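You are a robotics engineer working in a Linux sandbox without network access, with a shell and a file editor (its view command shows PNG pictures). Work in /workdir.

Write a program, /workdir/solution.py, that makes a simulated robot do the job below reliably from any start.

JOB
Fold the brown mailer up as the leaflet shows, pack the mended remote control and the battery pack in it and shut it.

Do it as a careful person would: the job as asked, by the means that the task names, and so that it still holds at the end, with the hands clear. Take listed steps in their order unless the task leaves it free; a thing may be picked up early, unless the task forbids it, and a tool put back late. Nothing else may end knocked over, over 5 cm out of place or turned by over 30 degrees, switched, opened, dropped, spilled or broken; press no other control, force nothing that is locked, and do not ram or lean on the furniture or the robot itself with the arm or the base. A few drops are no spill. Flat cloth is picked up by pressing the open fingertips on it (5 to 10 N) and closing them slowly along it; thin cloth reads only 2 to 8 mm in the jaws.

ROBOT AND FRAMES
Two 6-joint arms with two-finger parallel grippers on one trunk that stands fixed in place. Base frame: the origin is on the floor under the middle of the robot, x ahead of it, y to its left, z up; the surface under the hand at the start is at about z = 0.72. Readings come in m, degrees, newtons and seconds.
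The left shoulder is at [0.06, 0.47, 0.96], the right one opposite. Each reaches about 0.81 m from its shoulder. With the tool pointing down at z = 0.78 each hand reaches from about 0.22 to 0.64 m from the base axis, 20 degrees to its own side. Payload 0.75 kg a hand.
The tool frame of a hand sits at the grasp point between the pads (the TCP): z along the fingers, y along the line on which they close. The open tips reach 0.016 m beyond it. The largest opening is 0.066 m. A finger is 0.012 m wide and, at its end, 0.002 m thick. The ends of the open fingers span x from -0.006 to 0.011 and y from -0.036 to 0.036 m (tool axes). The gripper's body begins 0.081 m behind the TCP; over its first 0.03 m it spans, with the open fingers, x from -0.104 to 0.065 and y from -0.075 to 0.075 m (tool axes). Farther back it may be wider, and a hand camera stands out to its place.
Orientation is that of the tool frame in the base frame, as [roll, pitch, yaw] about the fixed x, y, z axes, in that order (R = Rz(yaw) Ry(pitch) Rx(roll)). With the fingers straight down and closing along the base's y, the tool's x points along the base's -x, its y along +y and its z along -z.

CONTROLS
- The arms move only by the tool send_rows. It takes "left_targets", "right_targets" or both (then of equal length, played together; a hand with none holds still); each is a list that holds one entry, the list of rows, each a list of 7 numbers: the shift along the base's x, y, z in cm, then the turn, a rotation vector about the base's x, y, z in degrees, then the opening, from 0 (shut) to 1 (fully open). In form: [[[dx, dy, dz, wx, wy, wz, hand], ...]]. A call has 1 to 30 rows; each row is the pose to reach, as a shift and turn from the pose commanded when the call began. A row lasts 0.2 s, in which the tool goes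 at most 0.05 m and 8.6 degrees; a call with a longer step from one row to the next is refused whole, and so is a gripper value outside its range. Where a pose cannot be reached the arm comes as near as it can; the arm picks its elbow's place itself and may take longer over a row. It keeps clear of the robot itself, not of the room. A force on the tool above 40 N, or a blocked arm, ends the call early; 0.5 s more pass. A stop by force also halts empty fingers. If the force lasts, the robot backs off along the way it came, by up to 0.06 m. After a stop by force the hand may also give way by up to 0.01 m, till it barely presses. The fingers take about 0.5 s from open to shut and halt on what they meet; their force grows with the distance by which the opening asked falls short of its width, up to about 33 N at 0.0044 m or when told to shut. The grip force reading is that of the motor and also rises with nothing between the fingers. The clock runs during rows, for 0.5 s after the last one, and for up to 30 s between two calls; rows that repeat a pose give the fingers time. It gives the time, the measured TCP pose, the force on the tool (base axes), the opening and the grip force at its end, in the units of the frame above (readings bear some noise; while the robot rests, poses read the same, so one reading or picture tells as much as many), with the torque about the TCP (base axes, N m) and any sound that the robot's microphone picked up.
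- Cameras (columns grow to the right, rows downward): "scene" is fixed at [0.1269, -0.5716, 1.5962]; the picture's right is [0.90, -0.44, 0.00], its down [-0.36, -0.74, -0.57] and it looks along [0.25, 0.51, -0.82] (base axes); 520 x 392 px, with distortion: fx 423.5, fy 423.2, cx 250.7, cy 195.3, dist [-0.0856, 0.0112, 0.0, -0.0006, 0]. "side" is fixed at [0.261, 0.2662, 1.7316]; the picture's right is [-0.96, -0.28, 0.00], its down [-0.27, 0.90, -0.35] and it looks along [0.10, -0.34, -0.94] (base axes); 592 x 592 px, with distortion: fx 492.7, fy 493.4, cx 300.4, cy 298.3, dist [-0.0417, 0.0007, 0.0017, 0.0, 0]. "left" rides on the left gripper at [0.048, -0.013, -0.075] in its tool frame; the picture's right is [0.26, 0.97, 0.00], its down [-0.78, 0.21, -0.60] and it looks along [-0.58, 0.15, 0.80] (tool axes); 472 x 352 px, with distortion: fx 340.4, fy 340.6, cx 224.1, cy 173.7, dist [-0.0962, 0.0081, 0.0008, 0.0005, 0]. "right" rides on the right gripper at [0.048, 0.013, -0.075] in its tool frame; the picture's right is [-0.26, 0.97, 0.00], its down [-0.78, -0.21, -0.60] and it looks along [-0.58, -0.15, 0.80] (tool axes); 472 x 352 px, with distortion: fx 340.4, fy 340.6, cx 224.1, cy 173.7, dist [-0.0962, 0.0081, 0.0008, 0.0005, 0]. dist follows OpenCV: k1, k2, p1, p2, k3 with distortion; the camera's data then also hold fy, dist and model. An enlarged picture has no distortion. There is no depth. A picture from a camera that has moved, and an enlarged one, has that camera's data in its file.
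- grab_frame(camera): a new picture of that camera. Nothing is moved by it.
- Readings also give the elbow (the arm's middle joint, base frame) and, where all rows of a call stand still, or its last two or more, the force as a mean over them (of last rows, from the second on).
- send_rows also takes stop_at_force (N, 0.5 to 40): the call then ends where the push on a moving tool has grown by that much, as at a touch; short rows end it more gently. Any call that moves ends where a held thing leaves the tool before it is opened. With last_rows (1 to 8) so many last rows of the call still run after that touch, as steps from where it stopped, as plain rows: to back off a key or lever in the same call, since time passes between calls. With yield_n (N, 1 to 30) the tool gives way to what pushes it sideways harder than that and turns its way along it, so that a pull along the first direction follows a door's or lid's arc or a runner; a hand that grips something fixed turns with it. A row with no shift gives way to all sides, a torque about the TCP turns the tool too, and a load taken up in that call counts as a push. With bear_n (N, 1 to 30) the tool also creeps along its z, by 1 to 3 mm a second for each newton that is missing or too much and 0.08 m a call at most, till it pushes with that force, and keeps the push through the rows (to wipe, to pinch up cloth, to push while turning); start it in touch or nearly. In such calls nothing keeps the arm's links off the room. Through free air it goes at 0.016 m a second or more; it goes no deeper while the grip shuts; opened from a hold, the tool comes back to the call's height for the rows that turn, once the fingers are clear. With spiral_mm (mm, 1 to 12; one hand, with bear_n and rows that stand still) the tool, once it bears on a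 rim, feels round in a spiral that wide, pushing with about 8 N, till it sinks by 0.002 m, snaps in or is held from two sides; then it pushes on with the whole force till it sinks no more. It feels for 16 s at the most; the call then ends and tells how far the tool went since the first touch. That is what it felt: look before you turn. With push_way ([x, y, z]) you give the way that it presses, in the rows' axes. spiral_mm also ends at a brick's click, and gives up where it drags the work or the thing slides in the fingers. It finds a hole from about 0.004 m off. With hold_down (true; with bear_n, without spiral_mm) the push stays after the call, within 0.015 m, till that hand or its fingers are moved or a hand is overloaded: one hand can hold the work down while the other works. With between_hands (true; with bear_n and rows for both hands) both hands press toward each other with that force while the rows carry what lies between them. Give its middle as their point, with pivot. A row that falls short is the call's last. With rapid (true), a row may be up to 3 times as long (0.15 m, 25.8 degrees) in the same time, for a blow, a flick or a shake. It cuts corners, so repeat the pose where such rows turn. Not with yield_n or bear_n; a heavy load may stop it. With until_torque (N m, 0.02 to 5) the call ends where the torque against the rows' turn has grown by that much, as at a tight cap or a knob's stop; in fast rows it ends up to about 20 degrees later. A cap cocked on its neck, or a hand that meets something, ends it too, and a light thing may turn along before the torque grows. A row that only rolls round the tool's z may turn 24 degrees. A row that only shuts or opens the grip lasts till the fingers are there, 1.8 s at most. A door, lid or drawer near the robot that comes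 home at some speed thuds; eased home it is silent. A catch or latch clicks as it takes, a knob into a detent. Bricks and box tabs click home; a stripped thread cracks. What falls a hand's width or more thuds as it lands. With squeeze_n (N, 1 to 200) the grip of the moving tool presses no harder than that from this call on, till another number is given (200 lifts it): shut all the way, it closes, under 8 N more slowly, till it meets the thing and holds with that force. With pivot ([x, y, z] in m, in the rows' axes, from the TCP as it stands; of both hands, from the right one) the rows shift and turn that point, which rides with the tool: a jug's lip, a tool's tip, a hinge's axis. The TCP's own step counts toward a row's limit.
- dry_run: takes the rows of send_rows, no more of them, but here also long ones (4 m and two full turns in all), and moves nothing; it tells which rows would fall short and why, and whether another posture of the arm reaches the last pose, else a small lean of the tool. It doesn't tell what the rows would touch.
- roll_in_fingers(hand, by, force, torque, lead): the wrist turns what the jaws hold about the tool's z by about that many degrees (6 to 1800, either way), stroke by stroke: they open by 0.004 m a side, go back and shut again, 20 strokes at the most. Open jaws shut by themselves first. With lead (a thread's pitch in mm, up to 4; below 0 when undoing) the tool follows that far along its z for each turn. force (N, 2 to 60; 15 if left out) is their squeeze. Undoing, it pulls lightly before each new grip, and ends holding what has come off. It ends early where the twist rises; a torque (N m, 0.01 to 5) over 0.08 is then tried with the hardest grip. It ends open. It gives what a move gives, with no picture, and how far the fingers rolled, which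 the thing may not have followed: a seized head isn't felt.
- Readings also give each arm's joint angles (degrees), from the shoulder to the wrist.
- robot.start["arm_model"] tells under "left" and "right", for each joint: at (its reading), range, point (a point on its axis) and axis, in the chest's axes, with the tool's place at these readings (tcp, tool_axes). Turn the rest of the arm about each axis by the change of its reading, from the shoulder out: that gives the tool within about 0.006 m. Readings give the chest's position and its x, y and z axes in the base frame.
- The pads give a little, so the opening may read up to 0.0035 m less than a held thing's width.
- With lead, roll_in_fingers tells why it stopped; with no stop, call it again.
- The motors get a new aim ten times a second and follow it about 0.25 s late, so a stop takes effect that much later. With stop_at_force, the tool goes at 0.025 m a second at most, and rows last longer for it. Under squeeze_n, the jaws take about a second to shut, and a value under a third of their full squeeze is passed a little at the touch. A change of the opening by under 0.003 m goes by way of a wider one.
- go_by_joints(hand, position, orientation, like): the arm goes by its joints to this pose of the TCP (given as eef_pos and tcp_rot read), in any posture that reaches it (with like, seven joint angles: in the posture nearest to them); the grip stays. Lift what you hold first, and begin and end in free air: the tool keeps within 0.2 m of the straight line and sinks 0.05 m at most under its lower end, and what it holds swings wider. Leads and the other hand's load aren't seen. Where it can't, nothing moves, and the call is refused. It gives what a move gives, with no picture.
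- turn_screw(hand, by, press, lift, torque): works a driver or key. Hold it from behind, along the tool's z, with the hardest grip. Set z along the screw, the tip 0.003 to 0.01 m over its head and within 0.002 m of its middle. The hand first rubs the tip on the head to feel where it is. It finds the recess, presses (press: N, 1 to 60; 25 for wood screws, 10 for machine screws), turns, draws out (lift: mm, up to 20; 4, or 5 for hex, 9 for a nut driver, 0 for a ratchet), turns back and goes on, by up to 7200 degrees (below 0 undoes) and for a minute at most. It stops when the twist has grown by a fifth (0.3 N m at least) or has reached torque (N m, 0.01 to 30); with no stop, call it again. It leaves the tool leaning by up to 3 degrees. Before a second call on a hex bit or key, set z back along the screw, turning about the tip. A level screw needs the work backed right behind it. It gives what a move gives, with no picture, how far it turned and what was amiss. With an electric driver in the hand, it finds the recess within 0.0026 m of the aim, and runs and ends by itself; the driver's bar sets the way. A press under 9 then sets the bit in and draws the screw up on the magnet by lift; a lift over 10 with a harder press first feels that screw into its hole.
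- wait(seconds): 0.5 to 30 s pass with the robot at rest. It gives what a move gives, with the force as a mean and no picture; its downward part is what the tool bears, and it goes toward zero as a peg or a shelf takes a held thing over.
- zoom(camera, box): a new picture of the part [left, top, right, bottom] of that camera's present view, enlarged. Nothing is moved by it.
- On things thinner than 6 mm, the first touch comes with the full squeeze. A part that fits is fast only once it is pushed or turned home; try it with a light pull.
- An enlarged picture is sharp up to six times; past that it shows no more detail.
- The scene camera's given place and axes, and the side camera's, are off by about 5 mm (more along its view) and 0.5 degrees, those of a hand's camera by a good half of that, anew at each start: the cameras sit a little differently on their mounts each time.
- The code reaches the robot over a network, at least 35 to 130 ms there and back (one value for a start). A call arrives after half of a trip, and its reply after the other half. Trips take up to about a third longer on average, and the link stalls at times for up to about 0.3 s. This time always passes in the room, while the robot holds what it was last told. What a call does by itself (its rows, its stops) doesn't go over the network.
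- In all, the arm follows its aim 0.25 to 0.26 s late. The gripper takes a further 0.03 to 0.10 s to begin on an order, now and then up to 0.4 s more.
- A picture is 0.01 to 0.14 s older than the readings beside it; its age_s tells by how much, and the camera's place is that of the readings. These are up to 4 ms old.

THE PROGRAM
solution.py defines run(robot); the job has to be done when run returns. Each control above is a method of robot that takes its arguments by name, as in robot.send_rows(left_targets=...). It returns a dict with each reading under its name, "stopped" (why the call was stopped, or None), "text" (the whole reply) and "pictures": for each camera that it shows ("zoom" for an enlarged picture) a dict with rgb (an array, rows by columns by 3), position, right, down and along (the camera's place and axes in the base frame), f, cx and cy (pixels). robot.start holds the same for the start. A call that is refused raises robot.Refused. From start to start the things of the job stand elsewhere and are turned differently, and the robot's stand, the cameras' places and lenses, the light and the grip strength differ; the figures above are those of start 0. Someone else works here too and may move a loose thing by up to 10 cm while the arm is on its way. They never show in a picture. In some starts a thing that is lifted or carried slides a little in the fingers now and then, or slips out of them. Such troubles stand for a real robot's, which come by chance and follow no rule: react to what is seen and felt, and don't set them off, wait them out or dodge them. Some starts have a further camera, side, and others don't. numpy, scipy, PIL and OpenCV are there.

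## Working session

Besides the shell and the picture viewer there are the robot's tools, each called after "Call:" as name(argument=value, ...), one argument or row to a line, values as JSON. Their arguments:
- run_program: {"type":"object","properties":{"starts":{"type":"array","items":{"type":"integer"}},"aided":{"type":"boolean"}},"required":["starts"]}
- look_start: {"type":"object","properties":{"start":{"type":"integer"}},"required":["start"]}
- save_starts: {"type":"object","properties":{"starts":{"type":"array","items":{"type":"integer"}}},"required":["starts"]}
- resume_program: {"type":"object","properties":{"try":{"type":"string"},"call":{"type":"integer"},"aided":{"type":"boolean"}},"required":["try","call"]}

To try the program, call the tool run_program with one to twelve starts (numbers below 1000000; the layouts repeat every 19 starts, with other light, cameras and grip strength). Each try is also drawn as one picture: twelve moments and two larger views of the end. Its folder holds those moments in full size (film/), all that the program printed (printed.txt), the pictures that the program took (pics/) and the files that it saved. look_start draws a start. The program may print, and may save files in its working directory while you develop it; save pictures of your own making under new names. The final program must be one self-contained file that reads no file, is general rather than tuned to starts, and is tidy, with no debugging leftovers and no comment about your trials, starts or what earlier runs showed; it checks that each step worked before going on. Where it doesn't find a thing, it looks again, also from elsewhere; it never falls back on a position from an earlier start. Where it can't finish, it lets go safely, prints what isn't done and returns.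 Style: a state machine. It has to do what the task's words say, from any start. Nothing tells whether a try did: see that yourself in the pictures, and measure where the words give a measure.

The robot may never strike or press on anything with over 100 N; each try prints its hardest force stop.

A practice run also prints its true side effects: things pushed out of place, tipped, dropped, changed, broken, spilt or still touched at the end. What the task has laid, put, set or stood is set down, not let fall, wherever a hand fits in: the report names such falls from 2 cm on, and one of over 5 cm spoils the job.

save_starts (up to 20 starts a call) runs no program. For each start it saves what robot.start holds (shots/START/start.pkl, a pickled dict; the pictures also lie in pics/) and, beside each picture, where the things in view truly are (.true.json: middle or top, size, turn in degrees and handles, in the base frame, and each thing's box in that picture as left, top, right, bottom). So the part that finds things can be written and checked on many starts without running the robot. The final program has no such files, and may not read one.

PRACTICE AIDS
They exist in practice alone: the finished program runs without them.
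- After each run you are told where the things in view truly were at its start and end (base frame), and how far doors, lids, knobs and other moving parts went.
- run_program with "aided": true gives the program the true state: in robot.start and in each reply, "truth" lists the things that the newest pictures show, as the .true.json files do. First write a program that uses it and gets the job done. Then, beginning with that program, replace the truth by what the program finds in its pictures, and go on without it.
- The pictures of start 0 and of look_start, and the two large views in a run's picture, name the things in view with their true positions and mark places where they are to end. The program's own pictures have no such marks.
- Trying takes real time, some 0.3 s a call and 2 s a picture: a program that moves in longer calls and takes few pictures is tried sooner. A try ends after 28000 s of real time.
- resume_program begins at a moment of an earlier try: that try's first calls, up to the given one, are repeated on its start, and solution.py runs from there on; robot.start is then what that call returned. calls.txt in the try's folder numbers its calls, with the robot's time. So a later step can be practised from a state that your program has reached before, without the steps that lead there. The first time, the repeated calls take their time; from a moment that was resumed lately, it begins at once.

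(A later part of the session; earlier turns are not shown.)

```bash
cd /workdir; cat src/d_see.py; cat src/b_model.py
```

```text
# ---------------------------------------------------------------- seeing
# Lengths are millimetres in the base frame here.

CALIBRATION_SPREAD = np.r_[0.03, 0.015, 0.015, 0.06, 0.03, 0.06, [0.003] * 3, [0.007] * 3, [0.003] * 3, [0.005] * 3]
FINGER = np.array([(x, y, z) for z, xs, ys in ((18, (-7, 12), (-1.5, 5)), (-45, (-30, 32), (3, 40)))
                   for x in xs for y in ys], float)

SWING = {"front": (0, 105), "back": (0, 105), "lid": (-15, 96), "flap": (-15, 115), "outer": (0, 96), "top": (0, 105),
         "inner": (-6, 120)}


def sample(image, points):
    points = points.astype(np.float32)
    return cv2.remap(image, points[..., 0], points[..., 1], cv2.INTER_LINEAR)


class View:
    """One picture: which pixels show card and which the bare table, and where its camera was."""

    def __init__(self, picture, arm=None):
        self.arm, self.slip = arm, np.zeros(6)
        self.focal = np.array([picture["f"], picture.get("fy", picture["f"])])
        self.centre = np.array([picture["cx"], picture["cy"]])
        self.eye = axes, place = camera_pose(picture)
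        if arm:
            self.eye, R = arm.eye, axes @ arm.eye[0].T
            self.q = arm.solve(place - R @ (arm.eye[1] + TIP), R, arm.q)
        self.locate()
        lens = np.array([[self.focal[0], 0, self.centre[0]], [0, self.focal[1], self.centre[1]], [0, 0, 1]])
        self.rgb = cv2.undistort(picture["rgb"], lens, np.array(picture.get("dist", [0] * 5), float))
        self.classify()

    def locate(self):
        axes, place = self.eye
        if self.arm:
            tip, R = self.arm.pose(self.q)
            axes, place = R @ axes @ spin(self.arm.mount[3:]), tip + R @ (place + self.arm.mount[:3])
        self.axes, self.place = spin(self.slip[3:]) @ axes, place * 1000 + self.slip[:3]

    def project(self, points):
        seen = (points - self.place) @ self.axes
        return self.centre + self.focal * seen[..., :2] / np.maximum(seen[..., 2:], 15)

    def rays(self, pixels):
        """Directions through pixels, of depth one."""
        flat = (np.asarray(pixels, float) - self.centre) / self.focal
        return np.concatenate([flat, np.ones_like(flat[..., :1])], -1) @ self.axes.T

    def classify(self):
        colour = cv2.GaussianBlur(self.rgb.astype(np.float32), (0, 0), 0.6) + 4
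        red, green, blue = np.moveaxis(np.log(colour), 2, 0)
        free = np.pad(np.ones(np.subtract(red.shape, 4), np.uint8), 2)
        if self.arm:
            for side in (1, -1):
                finger = (FINGER + Y * self.arm.opening * 500) * [1, side, 1] / 1000 - TIP - self.eye[1]
                seen = finger @ self.eye[0]
                corners = self.centre + self.focal * seen[:, :2] / np.maximum(seen[:, 2:], 0.005)
                cv2.fillConvexPoly(free, cv2.convexHull(corners.astype(np.int32)), 0)
        self.free, free = free.astype(np.float32), free > 0
        light, warmth = colour[..., 1], red - (green + blue) / 2
        bright = free & (light > 0.55 * np.percentile(light[free], 90))
        warmth -= np.percentile(warmth[bright], 10)
        bare = bright & (warmth < 0.12)
        light, yellowness = light / np.median(light[bare]), green - blue - np.median((green - blue)[bare])
        yellow = free & ((yellowness > 0.3 + 1.3 * (red - green)) | (yellowness > 0.22) & (light > 1.1))
        dark = free & (warmth < 0.22) & (light < 0.6)
        self.card = (free & ~yellow & (warmth > 0.22) & (light > 0.08)).astype(np.float32)
        self.table = (free & (warmth < 0.22) & (light > (0.17 if self.arm else 0.36))).astype(np.float32)
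        self.warmth = np.clip(warmth, 0, 0.42)
        self.slope = np.dstack([cv2.Sobel(green, -1, 1, 0), cv2.Sobel(green, -1, 0, 1)]) / 8
        self.votes = {"card": self.card - self.table}
        for name, mask in (("yellow", yellow), ("dark", dark)):
            closed = cv2.morphologyEx(mask.astype(np.float32), cv2.MORPH_CLOSE, np.ones((9, 9)))
            self.votes[name] = (2 * closed - 1) * self.free

    def poll(self, votes, solids):
        """Sum of the votes that these convex solids cover."""
        mask = np.zeros(votes.shape, np.uint8)
        for corners in solids:
            cv2.fillConvexPoly(mask, cv2.convexHull((self.project(corners) * 16).astype(np.int32)), 1, cv2.LINE_8, 4)
        return cv2.mean(votes, mask)[0] * cv2.countNonZero(mask)

    def depth(self, frames, pixels):
        """Depth of the mailer along the rays through these pixels; infinite where they miss it."""
        turns, shifts = frames
        start = np.einsum("ki,kij->kj", self.place - shifts, turns)[:, None]
        rays = self.rays(pixels) @ turns
        nearest = np.full(len(pixels), np.inf)
        for face in (0, CARD):
            depth = (face - start[..., 2]) / (rays[..., 2] + 1e-12)
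            spot = np.clip((start + rays * depth[..., None])[..., :2] * 2 + 600.5, 0, 1199).astype(int)
            hit = (BLANK[spot[..., 1], spot[..., 0]] == np.arange(len(NAMES))[:, None]) & (depth > 0)
            nearest = np.minimum(nearest, np.where(hit, depth, np.inf).min(0))
        return nearest

    def contours(self, frames, chosen=slice(None)):
        """The rim points in sight: places, panels, pixels, normals, and whether the table lies behind them."""
        panel, cut = RIM_PANEL[chosen], RIM_CUT[chosen]
        turns = frames[0][panel]
        middle = np.einsum("nij,nj->ni", turns, RIM[chosen]) + frames[1][panel]
        outward, up = np.einsum("nij,nj->ni", turns, RIM_NORMAL[chosen]), turns[:, :, 2]
        sight = self.place - middle
        facing, cut_shows = (up * sight).sum(1), (outward * sight).sum(1) > 0
        edge = middle + up * (np.sign(facing) * np.where(cut_shows, -CARD / 2, CARD / 2))[:, None]
        pixels = self.project(edge)
        along = self.project(edge + np.cross(up, outward)) - pixels
        length = np.linalg.norm(along, axis=1) + 1e-9
        normals = along[:, ::-1] * [1, -1] / length[:, None]
        normals *= np.sign(((self.project(edge + outward) - pixels) * normals).sum(1))[:, None]
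        depth = -sight @ self.axes[:, 2]
        shown = (depth > 30) & (sample(self.free, pixels[None])[0] > 0.9)
        shown &= (self.depth(frames, pixels) > depth - 7) & (length * depth > 0.3 * self.focal[0])
        behind = self.depth(frames, pixels + 2.5 * normals)
        clear = np.isinf(behind)
        shown &= clear | (cut & (behind > depth + 12))
        edge = np.where((cut_shows & ~clear)[:, None], middle, edge)[shown]
        return edge, panel[shown], self.project(edge), normals[shown], clear[shown]

    def strength(self, pixels, normals, clear, offsets):
        """How much like the mailer's rim the picture looks at these offsets from the points."""
        line = pixels[:, None] + normals[:, None] * offsets[None, :, None]
        step = normals[:, None]
        inside = sample(self.card, line - 2.5 * step)
        against_table = (sample(self.warmth, line - step) - sample(self.warmth, line + step)) / 0.25
        against_card = sum(weight * np.abs((sample(self.slope, line + shift * step) * step).sum(2))
                           for shift, weight in ((-1.2, 0.3), (0, 0.4), (1.2, 0.3))) / 0.08
        return inside * np.where(clear[:, None], against_table * sample(self.table, line + 2.5 * step),
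                                 against_card * sample(self.card, line + 3 * step))

    def matches(self, frames, reach):
        """Rim points with the pixels where they are seen, their normals and their weights."""
        points, panel, pixels, normals, clear = self.contours(frames)
        if not len(points):
            return points, panel, pixels, normals, np.zeros(0)
        offsets = np.arange(-reach - 1, reach + 1.1, 0.5)
        strength = self.strength(pixels, normals, clear, offsets)
        best = (strength * np.exp(-0.5 * (offsets / reach) ** 2)).argmax(1).clip(1, len(offsets) - 2)
        before, peak, after = (strength[np.arange(len(best)), best + k] for k in (-1, 0, 1))
        found = offsets[best] + 0.25 * np.clip((before - after) / np.minimum(before - 2 * peak + after, -1e-6), -1, 1)
        weights = (peak > 0.45) * np.where(clear, 1.0, 0.3)
        return points, panel, pixels + normals * found[:, None], normals, weights

    def calibration_slopes(self):
        """How the camera shifts and turns with each figure of its arm's calibration."""
        axes, place, columns = self.axes, self.place, []
        for figures in (self.arm.offsets, self.arm.stand, self.arm.mount):
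            for k in range(6):
                figures[k] += 1e-5
                self.locate()
                columns.append(np.r_[self.place - place, log_turn(self.axes @ axes.T)] / 1e-5)
                figures[k] -= 1e-5
        self.locate()
        return np.array(columns).T


def fit(mailer, views, spread, slip, reaches, arms=()):
    """Bring the model's rims onto those in the pictures.

    spread tells how far the mailer's state may be off, slip how far each camera may be (mm, radians).
    The given arms are calibrated on the way. Returns the uncertainty left in the state.
    """
    start, count = mailer.state.copy(), len(mailer.state)
    first_view = count + 18 * len(arms)
    prior = np.r_[spread, np.tile(CALIBRATION_SPREAD, len(arms)), np.tile(np.repeat(slip, 3), len(views))] ** -2.0
    for reach in reaches:
        found = [view.matches(mailer.frames(), reach) for view in views]
        frames, scale = mailer.frames(), max(0.8, reach / 3)
        away = np.concatenate([mailer.state - start, *[np.r_[a.offsets, a.stand, a.mount] for a in arms],
                               *[view.slip for view in views]])
        axes = np.einsum("kij,kj->ki", frames[0], CREASE)
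        hinges = np.einsum("kij,kj->ki", frames[0], HINGE) + frames[1]
        rows, errors, weights = [], [], []
        for number, (view, (points, panel, targets, normals, weight)) in enumerate(zip(views, found)):
            pixels = view.project(points)
            pull = np.stack([((view.project(points + 0.1 * axis) - pixels) * normals).sum(1) / 0.1
                             for axis in (X, Y, Z)], 1)
            camera = -np.hstack([pull, np.cross(points - view.place, pull)])
            slopes = np.zeros((len(points), len(prior)))
            slopes[:, :2] = pull[:, :2]
            swing = np.cross(axes, points[:, None] - hinges)
            slopes[:, 2:count] = np.radians((swing * pull[:, None]).sum(2)) * CARRIED[panel]
            slopes[:, first_view + 6 * number:][:, :6] = camera
            if view.arm in arms:
                slopes[:, count + 18 * arms.index(view.arm):][:, :18] = camera @ view.calibration_slopes()
            rows.append(slopes)
            errors.append(((targets - pixels) * normals).sum(1))
            weights.append(weight)
        slopes, errors, weights = np.vstack(rows), np.concatenate(errors), np.concatenate(weights)
        change = np.zeros(len(prior))
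        for softness in (2.0, 1.3, 1.0):
            left = (errors - slopes @ change) / (scale * softness)
            trust = weights / (1 + left ** 2) ** 2 / (1.5 * scale) ** 2
            normal = slopes.T @ (slopes * trust[:, None]) + np.diag(prior)
            change = np.linalg.solve(normal, slopes.T @ (trust * errors) - prior * away)
        mailer.state += change[:count]
        for arm, figures in zip(arms, change[count:first_view].reshape(-1, 3, 6)):
            arm.offsets, arm.stand, arm.mount = np.array([arm.offsets, arm.stand, arm.mount]) + figures
        for view, figures in zip(views, change[first_view:].reshape(-1, 6)):
            view.slip += figures
            view.locate()
    return np.sqrt(np.diag(np.linalg.inv(normal)))[:count]


def climb(thing, views, figures, steps):
    """Shift the given figures of the state, in ever finer steps, for as long as the model covers the thing better."""
    best = thing.cover(views)
    for step in steps:
        better = True
        while better:
            better = False
            for k in figures:
                for change in (step, -step) if k < 2 else (step / 2, -step / 2):
                    thing.state[k] += change
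                    score = thing.cover(views)
                    if score > best + 1:
                        best, better = score, True
                        break
                    thing.state[k] -= change
    return best


def search(thing, views, places, yaws):
    """Find a thing near the best of these places and turns."""
    tried = []
    for place in places:
        for yaw in yaws:
            thing.state[:3] = *place, yaw
            tried.append((thing.cover(views), *place, yaw))
    results = []
    for _, *thing.state[:3] in sorted(tried, reverse=True)[:8]:
        results.append((climb(thing, views, (0, 1, 2), (16, 8, 4, 2, 1)), *thing.state[:3]))
    thing.state[:3] = max(results)[1:]


def grid(xs, ys):
    return [(x, y) for x in xs for y in ys]


def rim_marks(mailer, views):
    """For each rim point in sight, how well an edge shows there, from 0 to 1."""
    frames, marks = mailer.frames(), [np.zeros(0)]
    for view in views:
        _, _, pixels, normals, clear = view.contours(frames)
        if len(pixels):
            marks.append(view.strength(pixels, normals, clear, np.arange(-1.5, 1.6, 0.75)).max(1).clip(0, 1))
    return np.concatenate(marks)


def likeness(mailer, views):
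    return mailer.cover(views) + 12 * (rim_marks(mailer, views) - 0.5).sum()


def tucked_in(mailer, crease):
    """The angle of a crease that lies hidden in a locked side wall or under the shut lid, else None."""
    name, side = (crease, 0) if isinstance(crease, str) else crease
    if name in ("top", "inner", "front ear", "back ear") and mailer["outer", side] > 80:
        return {"top": 81, "inner": 98}.get(name, 90)
    if name in ("wing", "flap") and mailer["lid"] > 72:
        return 90


def scan(mailer, views, crease):
    """Try a crease at all angles and keep the one that looks best; tell whether that changed it much."""
    start, scores = mailer[crease], []
    if tucked_in(mailer, crease):
        mailer[crease] = tucked_in(mailer, crease)
        return False
    low, high = SWING.get(crease if isinstance(crease, str) else crease[0], (-45, 125))
    for angle in [start, *np.arange(low, high, 3.0)]:
        mailer[crease] = angle
        scores.append((likeness(mailer, views) - 0.3 * abs(angle - start), angle))
    mailer[crease] = max(scores)[1]
    return abs(mailer[crease] - start) > 4


def measure(mailer, views, creases, earlier):
    """Update the mailer's state from pictures, and tell whether the model then agrees with them.

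    The named creases may stand at any angle; the search begins at the expected angles and at the earlier ones.
    """
    results, starts = [], [mailer.state.copy(), np.r_[mailer.state[:3], earlier[3:]]]
    for mailer.state in starts[:1 + bool(creases)]:
        for _ in range(3):
            spread = np.r_[10, 10, 3, [0.1 if tucked_in(mailer, name) else 8 if name in creases else 2
                                       for name in NAMES[1:]]]
            climb(mailer, views, (0, 1, 2), (8, 4, 2))
            fit(mailer, views, spread, (0.6, 0.0015), (6, 4, 2))
            if not any([scan(mailer, views, crease) for crease in creases]):
                break
        fit(mailer, views, spread, (0.6, 0.0015), (3, 2, 2))
        results.append((likeness(mailer, views), mailer.state.tolist()))
    mailer.state = np.array(max(results)[1])
    marks = rim_marks(mailer, views)
    mailer.q = len(marks), np.mean(marks > 0.45)
    return len(marks) > 50 * len(views) and np.mean(marks > 0.45) > 0.66


def spot(item, views):
    """Find an item in pictures, lying flat or on its edge; tell how clearly it is there, up to 1."""
    plan = np.dstack(np.meshgrid(np.arange(170, 680, 3.0), np.arange(-640, 250, 3.0)))
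    around, found = np.dstack(np.meshgrid(*[np.arange(-81, 82, 3.0)] * 2)), []
    for item.size in item.postures:
        tops = np.dstack([plan, np.full(plan.shape[:2], TABLE * 1000 + item.size[2])])
        votes = sum(sample(view.votes[item.colour], view.project(tops)) for view in views)
        best = []
        for yaw in range(0, 180, 10):
            outside = (np.abs(around @ turn(Z, yaw)[:2, :2]) - np.divide(item.size[:2], 2)).max(2)
            scores = cv2.filter2D(votes, -1, 2.0 * (outside < 0) - (outside < 12))
            best.append((scores.max(), *plan.reshape(-1, 2)[scores.argmax()], yaw))
        item.state[:] = max(best)[1:]
        found.append((climb(item, views, (0, 1, 2), (8, 4, 2, 1)) * (0.9 if found else 1), item.size, [*item.state]))
    _, item.size, item.state[:] = max(found)
    return item.showing(views)


# ---------------------------------------------------------------- the mailer
# Millimetres in the mailer's frame: x to its right, y toward the lid, z up from the table.

CARD = 3.0
WALL_Y, EAR_X, SIDE_X, TOP_X, INNER_X, RIM_X = 59.0, 95.0, 98.2, 159.4, 166.1, 224.5
LID_Y, WING_X, FLAP_Y = 120.0, 87.0, 234.0


def mirrored(half):
    return half + [(-x, y) for x, y in half[::-1]]


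def mailer_panels():
    """Each panel's parent, a point of its crease, its outward direction and its outline when flat."""
    panels = {
        "base": (None, None, None, mirrored([(SIDE_X, -WALL_Y), (SIDE_X, WALL_Y)])),
        "front": ("base", (0, -WALL_Y), -Y, mirrored(
            [(0.1, -109.5), (5.5, -111), (9.2, -114.5), (10.6, -120), (EAR_X, -120), (EAR_X, -WALL_Y)])),
        "back": ("base", (0, WALL_Y), Y, mirrored([(EAR_X, WALL_Y), (EAR_X, LID_Y)])),
        "lid": ("back", (0, LID_Y), Y, mirrored([(87.5, LID_Y), (87.5, FLAP_Y)])),
        "flap": ("lid", (0, FLAP_Y), Y, mirrored(
            [(82.3, FLAP_Y), (82.3, 267), (80.5, 275), (76, 282), (69, 287), (61, 288.7)]))}
    ear = [(EAR_X, 61.8), (146, 61.8), (149.3, 65.5), (149.3, 102.3), (125, 115.7), (EAR_X, 118.3)]
    wing = [(87.5, 122.5), (95.5, 124), (104, 128), (113, 135), (121.5, 144.5), (130, 156.5), (138.8, 171),
            (138.8, 209.5), (87.5, 227.5)]
    inner = [(INNER_X, -56.3), (RIM_X, -53.3), (RIM_X, -42.5), (227.5, -40), (227.5, -22), (RIM_X, -19.5)]
    inner += [(x, -y) for x, y in inner[::-1]]
    outer = [(SIDE_X, -60.5), (TOP_X, -60.5), (TOP_X, 60.5), (SIDE_X, 60.5)]
    top = [(TOP_X, -56.5), (INNER_X, -56.5), (INNER_X, 56.5), (TOP_X, 56.5)]
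    for s in (1, -1):
        for name, parent, x, outline in (
                ("front ear", "front", EAR_X, [(x, -y) for x, y in ear[::-1]]), ("back ear", "back", EAR_X, ear),
                ("wing", "lid", WING_X, wing), ("outer", "base", SIDE_X, outer),
                ("top", ("outer", s), TOP_X, top), ("inner", ("top", s), INNER_X, inner)):
            panels[name, s] = (parent, (s * x, 0), s * X, [(s * u, v) for u, v in outline[::s]])
    return panels


PANELS = mailer_panels()
NAMES = list(PANELS)
PARENT = [NAMES.index(PANELS[name][0]) if PANELS[name][0] else None for name in NAMES]
HINGE = np.array([[*(PANELS[name][1] or (0, 0)), CARD / 2] for name in NAMES], float)
CREASE = np.array([Z if name == "base" else np.cross(PANELS[name][2], Z) for name in NAMES])
OUTLINES = [np.array(PANELS[name][3], float) for name in NAMES]
CORNERS = [np.array([[x, y, z] for x, y in outline for z in (0, CARD)]) for outline in OUTLINES]


def carried_by():
    """Which panels (rows) move with which crease (columns); the base's turn counts as the first crease."""
    table = np.eye(len(NAMES), dtype=bool)
    for k in range(1, len(NAMES)):
        table[k] |= table[PARENT[k]]
    return table


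def blank_map():
    """The flat blank as a picture of panel numbers, two pixels to the millimetre."""
    picture = np.full((1200, 1200), 255, np.uint8)
    for k, outline in enumerate(OUTLINES):
        cv2.fillPoly(picture, [np.round(outline * 2 + 600).astype(np.int32)], k)
    return picture


def rim_samples(spacing=4.5):
    """Points along the panels' outlines, their outward normals, their panels, and whether the card is cut there."""
    points, normals, owners = [], [], []
    for k, outline in enumerate(OUTLINES):
        sense = np.sign(cv2.contourArea(outline.astype(np.float32), True))
        for a, b in zip(outline, np.roll(outline, -1, axis=0)):
            count = int(np.linalg.norm(b - a) / spacing)
            points += [[*(a + (b - a) * (i + 0.5) / count), CARD / 2] for i in range(count)]
            normals += [sense * unit([b[1] - a[1], a[0] - b[0], 0]) for _ in range(count)]
            owners += [k] * count
    points, normals, owners = np.array(points), np.array(normals), np.array(owners)
    beyond = np.round((points + 1.5 * normals) * 2 + 600).astype(int)
    joined = [other != 255 and (PARENT[other] == k or PARENT[k] == other)
              for k, other in zip(owners, BLANK[beyond[:, 1], beyond[:, 0]])]
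    return points, normals, owners, ~np.array(joined)


CARRIED, BLANK = carried_by(), blank_map()
RIM, RIM_NORMAL, RIM_PANEL, RIM_CUT = rim_samples()


class Place:
    """A place and a turn on the table."""

    def __init__(self, x, y, yaw):
        self.state = np.array([x, y, yaw], float)       # mm and degrees

    @property
    def origin(self):
        return np.array([self.state[0] / 1000, self.state[1] / 1000, TABLE])

    @property
    def axes(self):
        return turn(Z, self.state[2])

    def within(self, point):
        return (np.asarray(point, float) - self.origin) @ self.axes * 1000


class Mailer(Place):
    """Where the mailer lies; its state goes on with the angles of the creases."""

    def __init__(self, x, y, yaw):
        super().__init__(x, y, yaw)
        self.state = np.r_[self.state, np.zeros(len(NAMES) - 1)]

    def __getitem__(self, crease):
        return self.state[figure(crease)]

    def __setitem__(self, crease, degrees):
        self.state[figure(crease)] = degrees

    def frames(self):
        """For each panel, the turn and the shift (mm) that take it from the flat blank to where it is."""
        turns, shifts = [self.axes], [self.origin * 1000]
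        for k in range(1, len(NAMES)):
            bend, R = turn(CREASE[k], self.state[k + 2]), turns[PARENT[k]]
            turns.append(R @ bend)
            shifts.append(shifts[PARENT[k]] + R @ (HINGE[k] - bend @ HINGE[k]))
        return np.array(turns), np.array(shifts)

    def cover(self, views):
        """Card pixels less table pixels under the model."""
        solids = [corners @ R.T + shift for corners, R, shift in zip(CORNERS, *self.frames())]
        return sum(view.poll(view.votes["card"], solids) for view in views)


def figure(crease):
    """Where a crease's angle stands in the mailer's state."""
    return NAMES.index(crease) + 2


class Item(Place):
    """A block-shaped thing to pack; its x runs along its length."""

    def __init__(self, name, colour, length, width, height):
        super().__init__(0, 0, 0)
        self.name, self.colour = name, colour
        self.postures = (length, width, height), (length, height, width)
        self.size = self.postures[0]

    def solid(self, margin=0):
        length, width, height = self.size
        corners = [(x * (length / 2 + margin), y * (width / 2 + margin), z)
                   for x in (-1, 1) for y in (-1, 1) for z in (1, height - 1)]
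        return [corners @ self.axes.T + self.origin * 1000]

    def cover(self, views):
        """Pixels of its colour within its outline, and of another just outside."""
        return sum(2 * view.poll(view.votes[self.colour], self.solid())
                   - view.poll(view.votes[self.colour], self.solid(8)) for view in views)

    def showing(self, views, least=0.6):
        """How clearly it shows where it is thought to be, up to 1; that much of it at least must be in sight."""
        inner, outer = (sum(view.poll(view.votes[self.colour], self.solid(m)) for view in views) for m in (0, 8))
        inner_area, outer_area = (sum(view.poll(view.free, self.solid(m)) for view in views) for m in (0, 8))
        whole = sum(cv2.contourArea(cv2.convexHull(view.project(self.solid()[0]).astype(np.float32))) for view in views)
        self.q = inner_area / whole, inner / (inner_area + 1), (outer - inner) / (outer_area - inner_area + 1)
        if inner_area < least * whole or outer - inner > -0.2 * (outer_area - inner_area):
            return 0
        return inner / inner_area
```

```bash
cd /workdir; cat src/f_job.py; cat src/c_move.py
```

```text
# ---------------------------------------------------------------- the job

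FLAT_PLACE, WORK_PLACE = vec(315, 0, -90), vec(385, 0, -90)
PINCH_TILTS = (-2.5, -3.2, -2.0)
EARS = [(name, side) for side in (1, -1) for name in ("back ear", "front ear")]


class Job(Hands):
    """A state machine: each state does one thing, looks at the result and names the next state."""

    def __init__(self, robot):
        super().__init__(robot)
        self.attempts, self.tabs = Counter(), Counter()
        self.unpacked = [
            Packing(Item("remote control", "dark", 128, 42, 16), 0, stance(0, 76, 180), 1,
                    vec(0, -10, 0), vec(0, -24, 68)),
            Packing(Item("battery pack", "yellow", 56, 34, 16), 90, turn(X, 25) @ stance(0, 90, -90), 0,
                    vec(0, 33, 0), vec(0, -35, 70))]

    def attempt(self, what, limit=4):
        """Count an attempt and tell its number, from 0; give up after the limit."""
        self.attempts[what] += 1
        if self.attempts[what] > limit:
            raise GiveUp("could not " + what)
        return self.attempts[what] - 1

    def tilt(self, what):
        return PINCH_TILTS[self.attempt(what, 6) % len(PINCH_TILTS)]

    def off(self, place, distance, degrees):
        away = self.mailer.state[:3] - place
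        return np.linalg.norm(away[:2]) > distance or abs(away[2]) > degrees

    def bring_to(self, place, distance=12, degrees=4):
        while self.off(place, distance, degrees):
            self.attempt("slide the mailer into place", 18)
            flat_sides = max(self.mailer["outer", side] for side in (1, -1)) < 12
            (self.slide if flat_sides else self.tow)(place)
            self.look()

    def begin(self):
        self.attempt("find the flat mailer", 3)
        self.survey()
        self.look()
        return "side creases"

    def side_creases(self):
        self.bring_to(FLAT_PLACE, 8, 3)
        arms = [arm for arm in (self.right, self.left) if self.mailer["top", -arm.side] < 9]
        if not arms:
            return "lid up"
        self.pinch_up(arms[0], SIDE_PINCH, self.tilt("lift the %s side" % arms[0].name), 50, (13, 12))
        self.mailer["top", -arms[0].side] = 12
        self.look(("top", -arms[0].side))
        return "side creases"

    def lid_up(self):
        if self.mailer["back"] > 28:
            return "front wall"
        self.bring_to(FLAT_PLACE, 8, 3)
        self.raise_back(self.tilt("lift the lid off the table"))
        self.look("back", "lid")
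        return "lid up"

    def front_wall(self):
        if self.mailer["front"] > 78:
            return "back wall"
        self.bring_to(WORK_PLACE, 10, 3)
        if self.mailer["front"] < 8.5:
            self.pinch_up(self.right, FRONT_PINCH, self.tilt("lift the front wall"), 46, (10, 8))
            self.mailer["front"] = 13
        else:
            self.attempt("fold the front wall up")
            self.fold_front()
        self.look("front", ("front ear", 1), ("front ear", -1))
        return "front wall"

    def back_wall(self):
        if self.mailer["back"] > (84 if self.attempts["fold the back wall up"] < 2 else 78):
            return "ears"
        self.bring_to(WORK_PLACE)
        self.attempt("fold the back wall up")
        self.fold_back()
        self.look("back", "lid", ("back ear", 1), ("back ear", -1))
        return "back wall"

    def ears(self):
        for arm in (self.right, self.left):
            ends = [end for end, name in ((1, "back ear"), (-1, "front ear")) if self.mailer[name, -arm.side] < 76]
            if ends:
                self.bring_to(WORK_PLACE)
                self.attempt("fold the %s ears in" % arm.name)
                self.hold_side(self.other(arm))
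                for end in ends:
                    self.fold_ear(arm, end)
                self.play(self.lifting(self.other(arm)))
                self.look("front", "back", ("back ear", -arm.side), ("front ear", -arm.side))
                return "ears"
        return "walls upright"

    def walls_upright(self):
        leaning = [wall for wall in ("front", "back") if self.mailer[wall] < 84]
        if not leaning or self.attempt("set the walls upright", 99) >= 2:
            return "side walls"
        self.bring_to(WORK_PLACE)
        self.hold_side(self.right)
        if "front" in leaning:
            self.right_front(self.left)
        if "back" in leaning:
            self.right_back(self.left)
        self.play(self.lifting(self.right))
        self.look("front", "back")
        return "walls upright"

    def side_walls(self):
        for arm in (self.right, self.left):
            creases = [(name, -arm.side) for name in ("outer", "top", "inner")]
            if self.mailer[creases[0]] > 80:
                if self.tabs[arm.name] >= 2 or self.attempt("press the %s tabs home" % arm.name, 99) >= 2:
                    continue
                clicks = self.body.clicks
                self.press_side(arm)
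            else:
                self.bring_to(WORK_PLACE, 22, 7)
                self.attempt("lock the %s side wall" % arm.name)
                self.clamp(self.other(arm), 45, 10)
                if self.mailer[creases[0]] < 30:
                    self.raise_side(arm)
                    self.look(*creases, arm=arm)
                clicks = self.body.clicks
                if self.mailer[creases[0]] >= 30:
                    self.roll_side(arm)
                self.unclamp(self.other(arm))
            self.tabs[arm.name] += self.body.clicks - clicks
            self.look(*creases)
            return "side walls"
        return "pack"

    def inside(self, item):
        return (np.abs(self.mailer.within(item.solid()[0] / 1000))[:, :2] < (92, 62)).all()

    def pack(self):
        if not self.unpacked:
            return "lid flaps"
        packing = self.unpacked[0]
        item, what = packing.item, "pack the " + packing.item.name
        if not (self.attempts[what] and spot(item, self.views) > 0.3 and self.inside(item)):
            self.attempt(what, 7)
            self.bring_to(WORK_PLACE, 25, 8)
            self.find(item)
        if self.inside(item):
            self.unpacked.pop(0)
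        elif self.pick(packing):
            self.put(packing)
            self.look()
        return "pack"

    def lid_flaps(self):
        for arm in (self.right, self.left):
            wing, flap = ("wing", -arm.side), arm is self.right and self.mailer["flap"] < 40
            if flap or self.mailer[wing] < 80:
                self.bring_to(WORK_PLACE, 16, 6)
                self.attempt("fold the lid's flaps with the %s hand" % arm.name)
                self.clamp(self.other(arm), -45, 14)
                if flap:
                    self.fold_flap(arm)
                if self.mailer[wing] < 80:
                    self.fold_wing(arm)
                self.unclamp(self.other(arm))
                self.look(wing, "flap")
                return "lid flaps"
        return "shut"

    def shut(self):
        if self.mailer["lid"] > 84:
            return None
        if self.mailer["lid"] < 20:
            self.bring_to(WORK_PLACE, 15, 5)
        self.attempt("shut the lid")
        self.shut_lid()
        self.look("lid", "flap", ("wing", 1), ("wing", -1), lookouts=LOW_LOOKOUTS)
        return "shut"

    def recover(self):
        self.attempt("go on after mishaps", 8)
        self.body.carrying = False
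        self.let_go()
        self.look(*NAMES[1:])

    def run(self, state="begin"):
        upset = False
        try:
            while state:
                try:
                    if upset:
                        self.recover()
                    upset = False
                    state = getattr(self, state.replace(" ", "_"))()
                except (Trouble, self.robot.Refused) as trouble:
                    print("%s: %s" % (state, trouble))
                    upset = True
            print("The mailer is folded, packed and shut.")
        except GiveUp as reason:
            print("Not done: %s; the steps from '%s' on are left." % (reason, state))


# ---------------------------------------------------------------- strokes
# Poses are those of the right hand in the mailer's frame (mm, degrees, newtons).
# "end" is 1 for the back wall and -1 for the front wall.

def vec(*values):
    return np.array(values, float)


def sincos(degrees):
    return np.sin(np.radians(degrees)), np.cos(np.radians(degrees))


def stance(bearing, elevation, roll):
    """Axes of the hand.

    The wrist lies at that bearing (0 to the right, 90 toward the lid) and elevation from the fingertips.
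    With roll 0 the large camera is on top, with roll 90 toward the lid.
    """
    return turn(Z, bearing) @ turn(Y, -elevation) @ turn(X, -roll) @ tool_axes(-X, -Y)


class Stroke(Way):
    """A way given in the mailer's frame for the right hand; the left hand takes its mirror image."""

    def __init__(self, arm, mailer):
        super().__init__(arm)
        self.mailer = mailer

    @property
    def frame(self):
        return self.mailer.axes @ np.diag([-self.arm.side, 1.0, 1.0])

    @property
    def point(self):
        return (self.tip - self.mailer.origin) @ self.frame * 1000

    def world(self, point, axes):
        tip = self.tip if point is None else self.mailer.origin + self.frame @ point / 1000
        return tip, self.R if axes is None else self.frame @ axes @ np.diag([1.0, -self.arm.side, 1.0])

    def move(self, point=None, axes=None, grip=None, push=None, step=25.0, degrees=6.0):
        push = None if push is None else self.frame @ push
        return self.to(*self.world(point, axes), grip, push, step / 1000, degrees)

    def shift(self, x, y, z, **more):
        return self.move(self.point + vec(x, y, z), **more)

    def fly(self, point, axes, grip=None):
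        return self.swing(*self.world(point, axes), grip)

    def ease(self):
        """Stop pushing."""
        return self.move(push=np.zeros(3))


def in_step(*strokes):
    """Let the shorter strokes wait for the longest."""
    count = max(len(stroke.rows) for stroke in strokes)
    for stroke in strokes:
        stroke.stay(count - len(stroke.rows))


def bending(angle, rest, full):
    """The share of its full resistance that a crease puts up at this angle."""
    return np.clip((angle - rest) / max(14, full - rest), 0, 1)


def heel(axes):
    """How far the lower corner of a fingertip lies below its middle."""
    return 5 * abs(axes[2, 0]) * Z


def on_wall(end, angle, x, reach, off):
    """A point that far from the crease of the front or back wall, off its outer side."""
    s, c = sincos(angle)
    return vec(x, end * (WALL_Y + reach * c + off * s), CARD / 2 + reach * s - off * c)


def wall_normal(end, angle):
    s, c = sincos(angle)
    return vec(0, -end * s, c)


def on_side(outer, top, inner, reach, off):
    """A point on the inner side wall, off its outer side."""
    s, c = sincos(np.cumsum([outer, top, inner]))
    lengths = vec(TOP_X - SIDE_X, INNER_X - TOP_X, reach)
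    return vec(SIDE_X + lengths @ c + off * s[2], 0, CARD / 2 + lengths @ s - off * c[2])


def on_lid(back, lid, x, along, flap=0, beyond=0, off=0):
    """A point along the lid, or beyond it on the tuck flap, off the outer side."""
    s, c = sincos(np.cumsum([back, lid, flap]))
    lengths = vec(LID_Y - WALL_Y, along, beyond)
    return vec(x, WALL_Y + lengths @ c + off * s[2], CARD / 2 + lengths @ s - off * c[2])


class Pinch:
    """One finger presses the flat card down; the other takes the rim beyond a crease and lifts it."""

    def __init__(self, anchor, bearing, axes, hinge, crease, askew=False):
        self.anchor, self.across, self.axes = anchor, turn(Z, bearing) @ Y, axes
        self.hinge, self.crease, self.askew = vec(*hinge, CARD / 2), crease, askew

    def pose(self, tilt, angle, width):
        lean = turn(np.cross(Z, self.across), tilt)
        across, axes = lean @ self.across, lean @ self.axes
        rim = self.anchor - across * (width + 3) + self.askew * 5 * np.cross(self.across, Z)
        lifted = self.hinge + turn(self.crease, angle) @ (rim - self.hinge)
        T = turn(self.crease, angle / 2 if self.askew else angle)
        foot = self.anchor + heel(T @ axes)
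        T = spin(np.cross(unit(T @ (rim - self.anchor)), unit(lifted - (foot if self.askew else self.anchor)))) @ T
        T = turn(T @ Z, self.askew * np.interp(angle, [0, 6, 35, 50], [0, 2, 2, 0.6])) @ T
        closing = np.linalg.norm(rim - self.anchor) - np.linalg.norm(lifted - self.anchor)
        return foot - T @ across * (width + 2 - closing) / 2, T @ axes


SIDE_PINCH = Pinch(vec(154, -4.7, CARD), 33, stance(33, 90, 180), (TOP_X, 0), -Y, askew=True)
BACK_PINCH = Pinch(vec(100.6, 54.05, CARD), 176, stance(-4, 92, 0), (0, WALL_Y), X)
FRONT_PINCH = Pinch(vec(70, -56.5, CARD), 0, stance(0, 80, 0), (0, -WALL_Y), -X)


def lid_fork(angle):
    """Half-open jaws astride the side of the tuck flap, while the back wall stands at this angle."""
    elevation = np.interp(angle, [6, 12, 25, 40, 60, 80, 100, 120, 140, 160], [35, 26, 15, 8, 5, 0, 0, -8, -14, -23])
    axes = turn(X, angle) @ stance(np.interp(angle, [25, 60], [-8, 0]), elevation,
                                   np.interp(angle, [60, 120, 176], [-90, -75, -90]))
    width = np.interp(angle, [6, 14], [40, 28])
    across = axes[:, 1] * np.sign(axes[:, 1] @ wall_normal(1, angle))
    under = on_wall(1, angle, 62, 193, 2 + max(0, 20 * np.tan(np.radians(elevation - 5))))
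    return under + across * width / 2, axes, width / 66


def front_fork(angle):
    """Half-open jaws astride the top of the front wall, the outer finger against it."""
    width = np.interp(angle, [20, 35, 50], [66, 40, 26])
    outside = on_wall(-1, angle, 25, 61, 1.5) + vec(0, 1, -12) if angle < 90 else on_wall(-1, angle, 25, 49, 1.5)
    return outside + Y * width / 2, stance(0, 58, 0), width / 66


def ear_touch(end, angle):
    """Shut fingers against the outside of an ear."""
    (s, c), off = sincos(angle), np.interp(angle, [0, 60, 125, 160], [9, 5, 5, 7])
    knots = [0, 45, 90, 125, 160]
    if end > 0:
        axes = stance(np.interp(angle, knots, [16, 9, 0, -8, -10]), np.interp(angle, knots, [40, 44, 47, 47, 47]), -90)
    else:
        axes = stance(np.interp(angle, knots, [-8, -8, 0, 2, 10]), np.interp(angle, knots, [40, 42, 44, 44, 38]),
                      np.interp(angle, [0, 90], [-35, -90]))
    return vec(EAR_X + 43 * c + off * s, end * (WALL_Y - 43 * s + off * c), 13), axes, 0


def ear_push(end, angle, rest):
    return 2.1 * bending(angle, rest, rest if rest < 80 else 142) * vec(*sincos(angle), 0) * [-1, -end, 0]


def wing_touch(back, lid, angle):
    """Shut fingers against the outside of a lid wing; the back wall and the lid give way a little."""
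    (s, c), off = sincos(angle), np.interp(angle, [0, 60, 125, 160], [7, 5, 5, 7])
    back = np.interp(angle, [-10, 5, 70, 120], [back, 91, 91, 87])
    lid = np.interp(angle, [-10, 15, 35, 60, 100, 140], [lid, 10, 10, 7, 2, -2])
    point = on_lid(back, lid, WING_X + 44 * c + off * s, 54, off=off * c - 44 * s)
    return point, stance(np.interp(angle, [0, 60, 145], [26, 10, -8]), 15, -100), 0


def wing_push(angle, rest):
    force = np.interp(angle, [rest - 5, rest + 12, rest + 35, rest + 60], [0, 5.3, 5.3, 3.7]) if rest < 30 else \
        3.7 * bending(angle, rest, 145)
    return -force * vec(*sincos(angle), np.interp(angle, [40, 90], [0.45, 0]))


def flap_fork(back, angle, lead, width):
    """Narrow jaws astride the side of the tuck flap, rolled ahead of it by lead."""
    return (on_lid(back, 0, 67, 114, angle, 17),
            turn(X, back + angle) @ turn(Z, 21) @ turn(X, lead) @ stance(0, 0, -90), width / 66)


def lid_span(back, lid, flap, heading=None):
    """One finger on the outside of the lid; the other on the tuck flap, or wide open along a heading."""
    on_top = on_lid(back, lid, 30, 83, off=2)
    span = on_lid(back, lid, 30, 114, flap, 31, 2) - on_top if heading is None else turn(X, heading) @ Y * 66
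    axes = turn(X, np.degrees(np.arctan2(-span[2], -span[1]))) @ stance(0, np.interp(lid, [0, 40], [27, 38]), 180)
    return on_top + span / 2, axes, min(np.linalg.norm(span) / 66, 1)


def lid_push(lid):
    """The lid is pushed nearly straight down, so that the box stays where it is."""
    return vec(0, np.interp(lid, [15, 40], [-1, 0]), -np.interp(lid, [0, 12, 25, 45, 70], [3, 6.5, 6, 4, 3.2]))


# Shut fingers under the inner side wall: x, z, and the push along x and z.
SIDE_RAISE = [(220, 5, -1, 0), (209, 19, -2.5, 1), (194, 35, -2.5, 1), (169, 55, -2.5, 1), (153, 72, -2, 0.7),
              (126, 84, -1.6, 0), (97, 88, -1.6, -0.3), (78, 86.5, -1.5, -1), (64, 81, -1.2, -2), (56, 70, -1, -2.6)]

# The side wall rolled down between the jaws: its three creases, the inner finger's reach along the inner wall,
# the hand's elevation, the x of the outer finger, and the push along x and z.
SIDE_ROLL = np.array([
    (48, 42, 3, 33, 72, 200, -0.5, 0), (68, 48, 3, 33, 72, 200, -1.2, -0.3), (84, 58, 4, 33, 72, 200, -1.6, -1),
    (88, 70, 5, 33, 72, 200, -1.6, -2), (89, 81, 8, 33, 72, 200, -1.2, -3), (90, 90, 11, 35, 72, 115, -1, -3),
    (90, 97, 20, 42, 78, 104, -2, -4), (90, 98, 38, 48, 87, 101, -2, -4), (90, 98, 58, 50, 95, 100.2, -2, -3),
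    (90, 88, 83, 50, 92.5, 100, -2, -1), (90, 78, 102, 50, 89, 99.7, -2, -1)])


def side_roll(stage):
    """Pose, grip and push at a stage of SIDE_ROLL."""
    *creases, reach, elevation, outer_x, push_x, push_z = (
        np.interp(stage, np.arange(len(SIDE_ROLL)), column) for column in SIDE_ROLL.T)
    finger = on_side(*creases, reach, np.interp(sum(creases), [100, 180, 270], [3.5, 2.5, 1.5])) - 6 * Y
    s, c = sincos(elevation)
    width, lean = min(66, (outer_x - finger[0]) / s), np.interp(finger[0], [90, 130], [8, 4])
    axes = turn(X, lean) @ stance(lean - 8, elevation, np.interp(finger[0], [110, 180], [-90, -78]))
    return finger + vec(s, 0, -c) * width / 2, axes, width / 66, vec(push_x, 0, push_z)


class Packing:
    """How an item is packed.

    The hand takes it with these axes, across that side of it, counting its turn on the table from near yaw.
    It is lowered to its goal in the tray from that far above.
    """

    def __init__(self, item, yaw, axes, across, goal, above):
        self.item, self.yaw, self.axes, self.across, self.goal, self.above = item, yaw, axes, across, goal, above
        self.point = 4 * Z + heel(axes)
```

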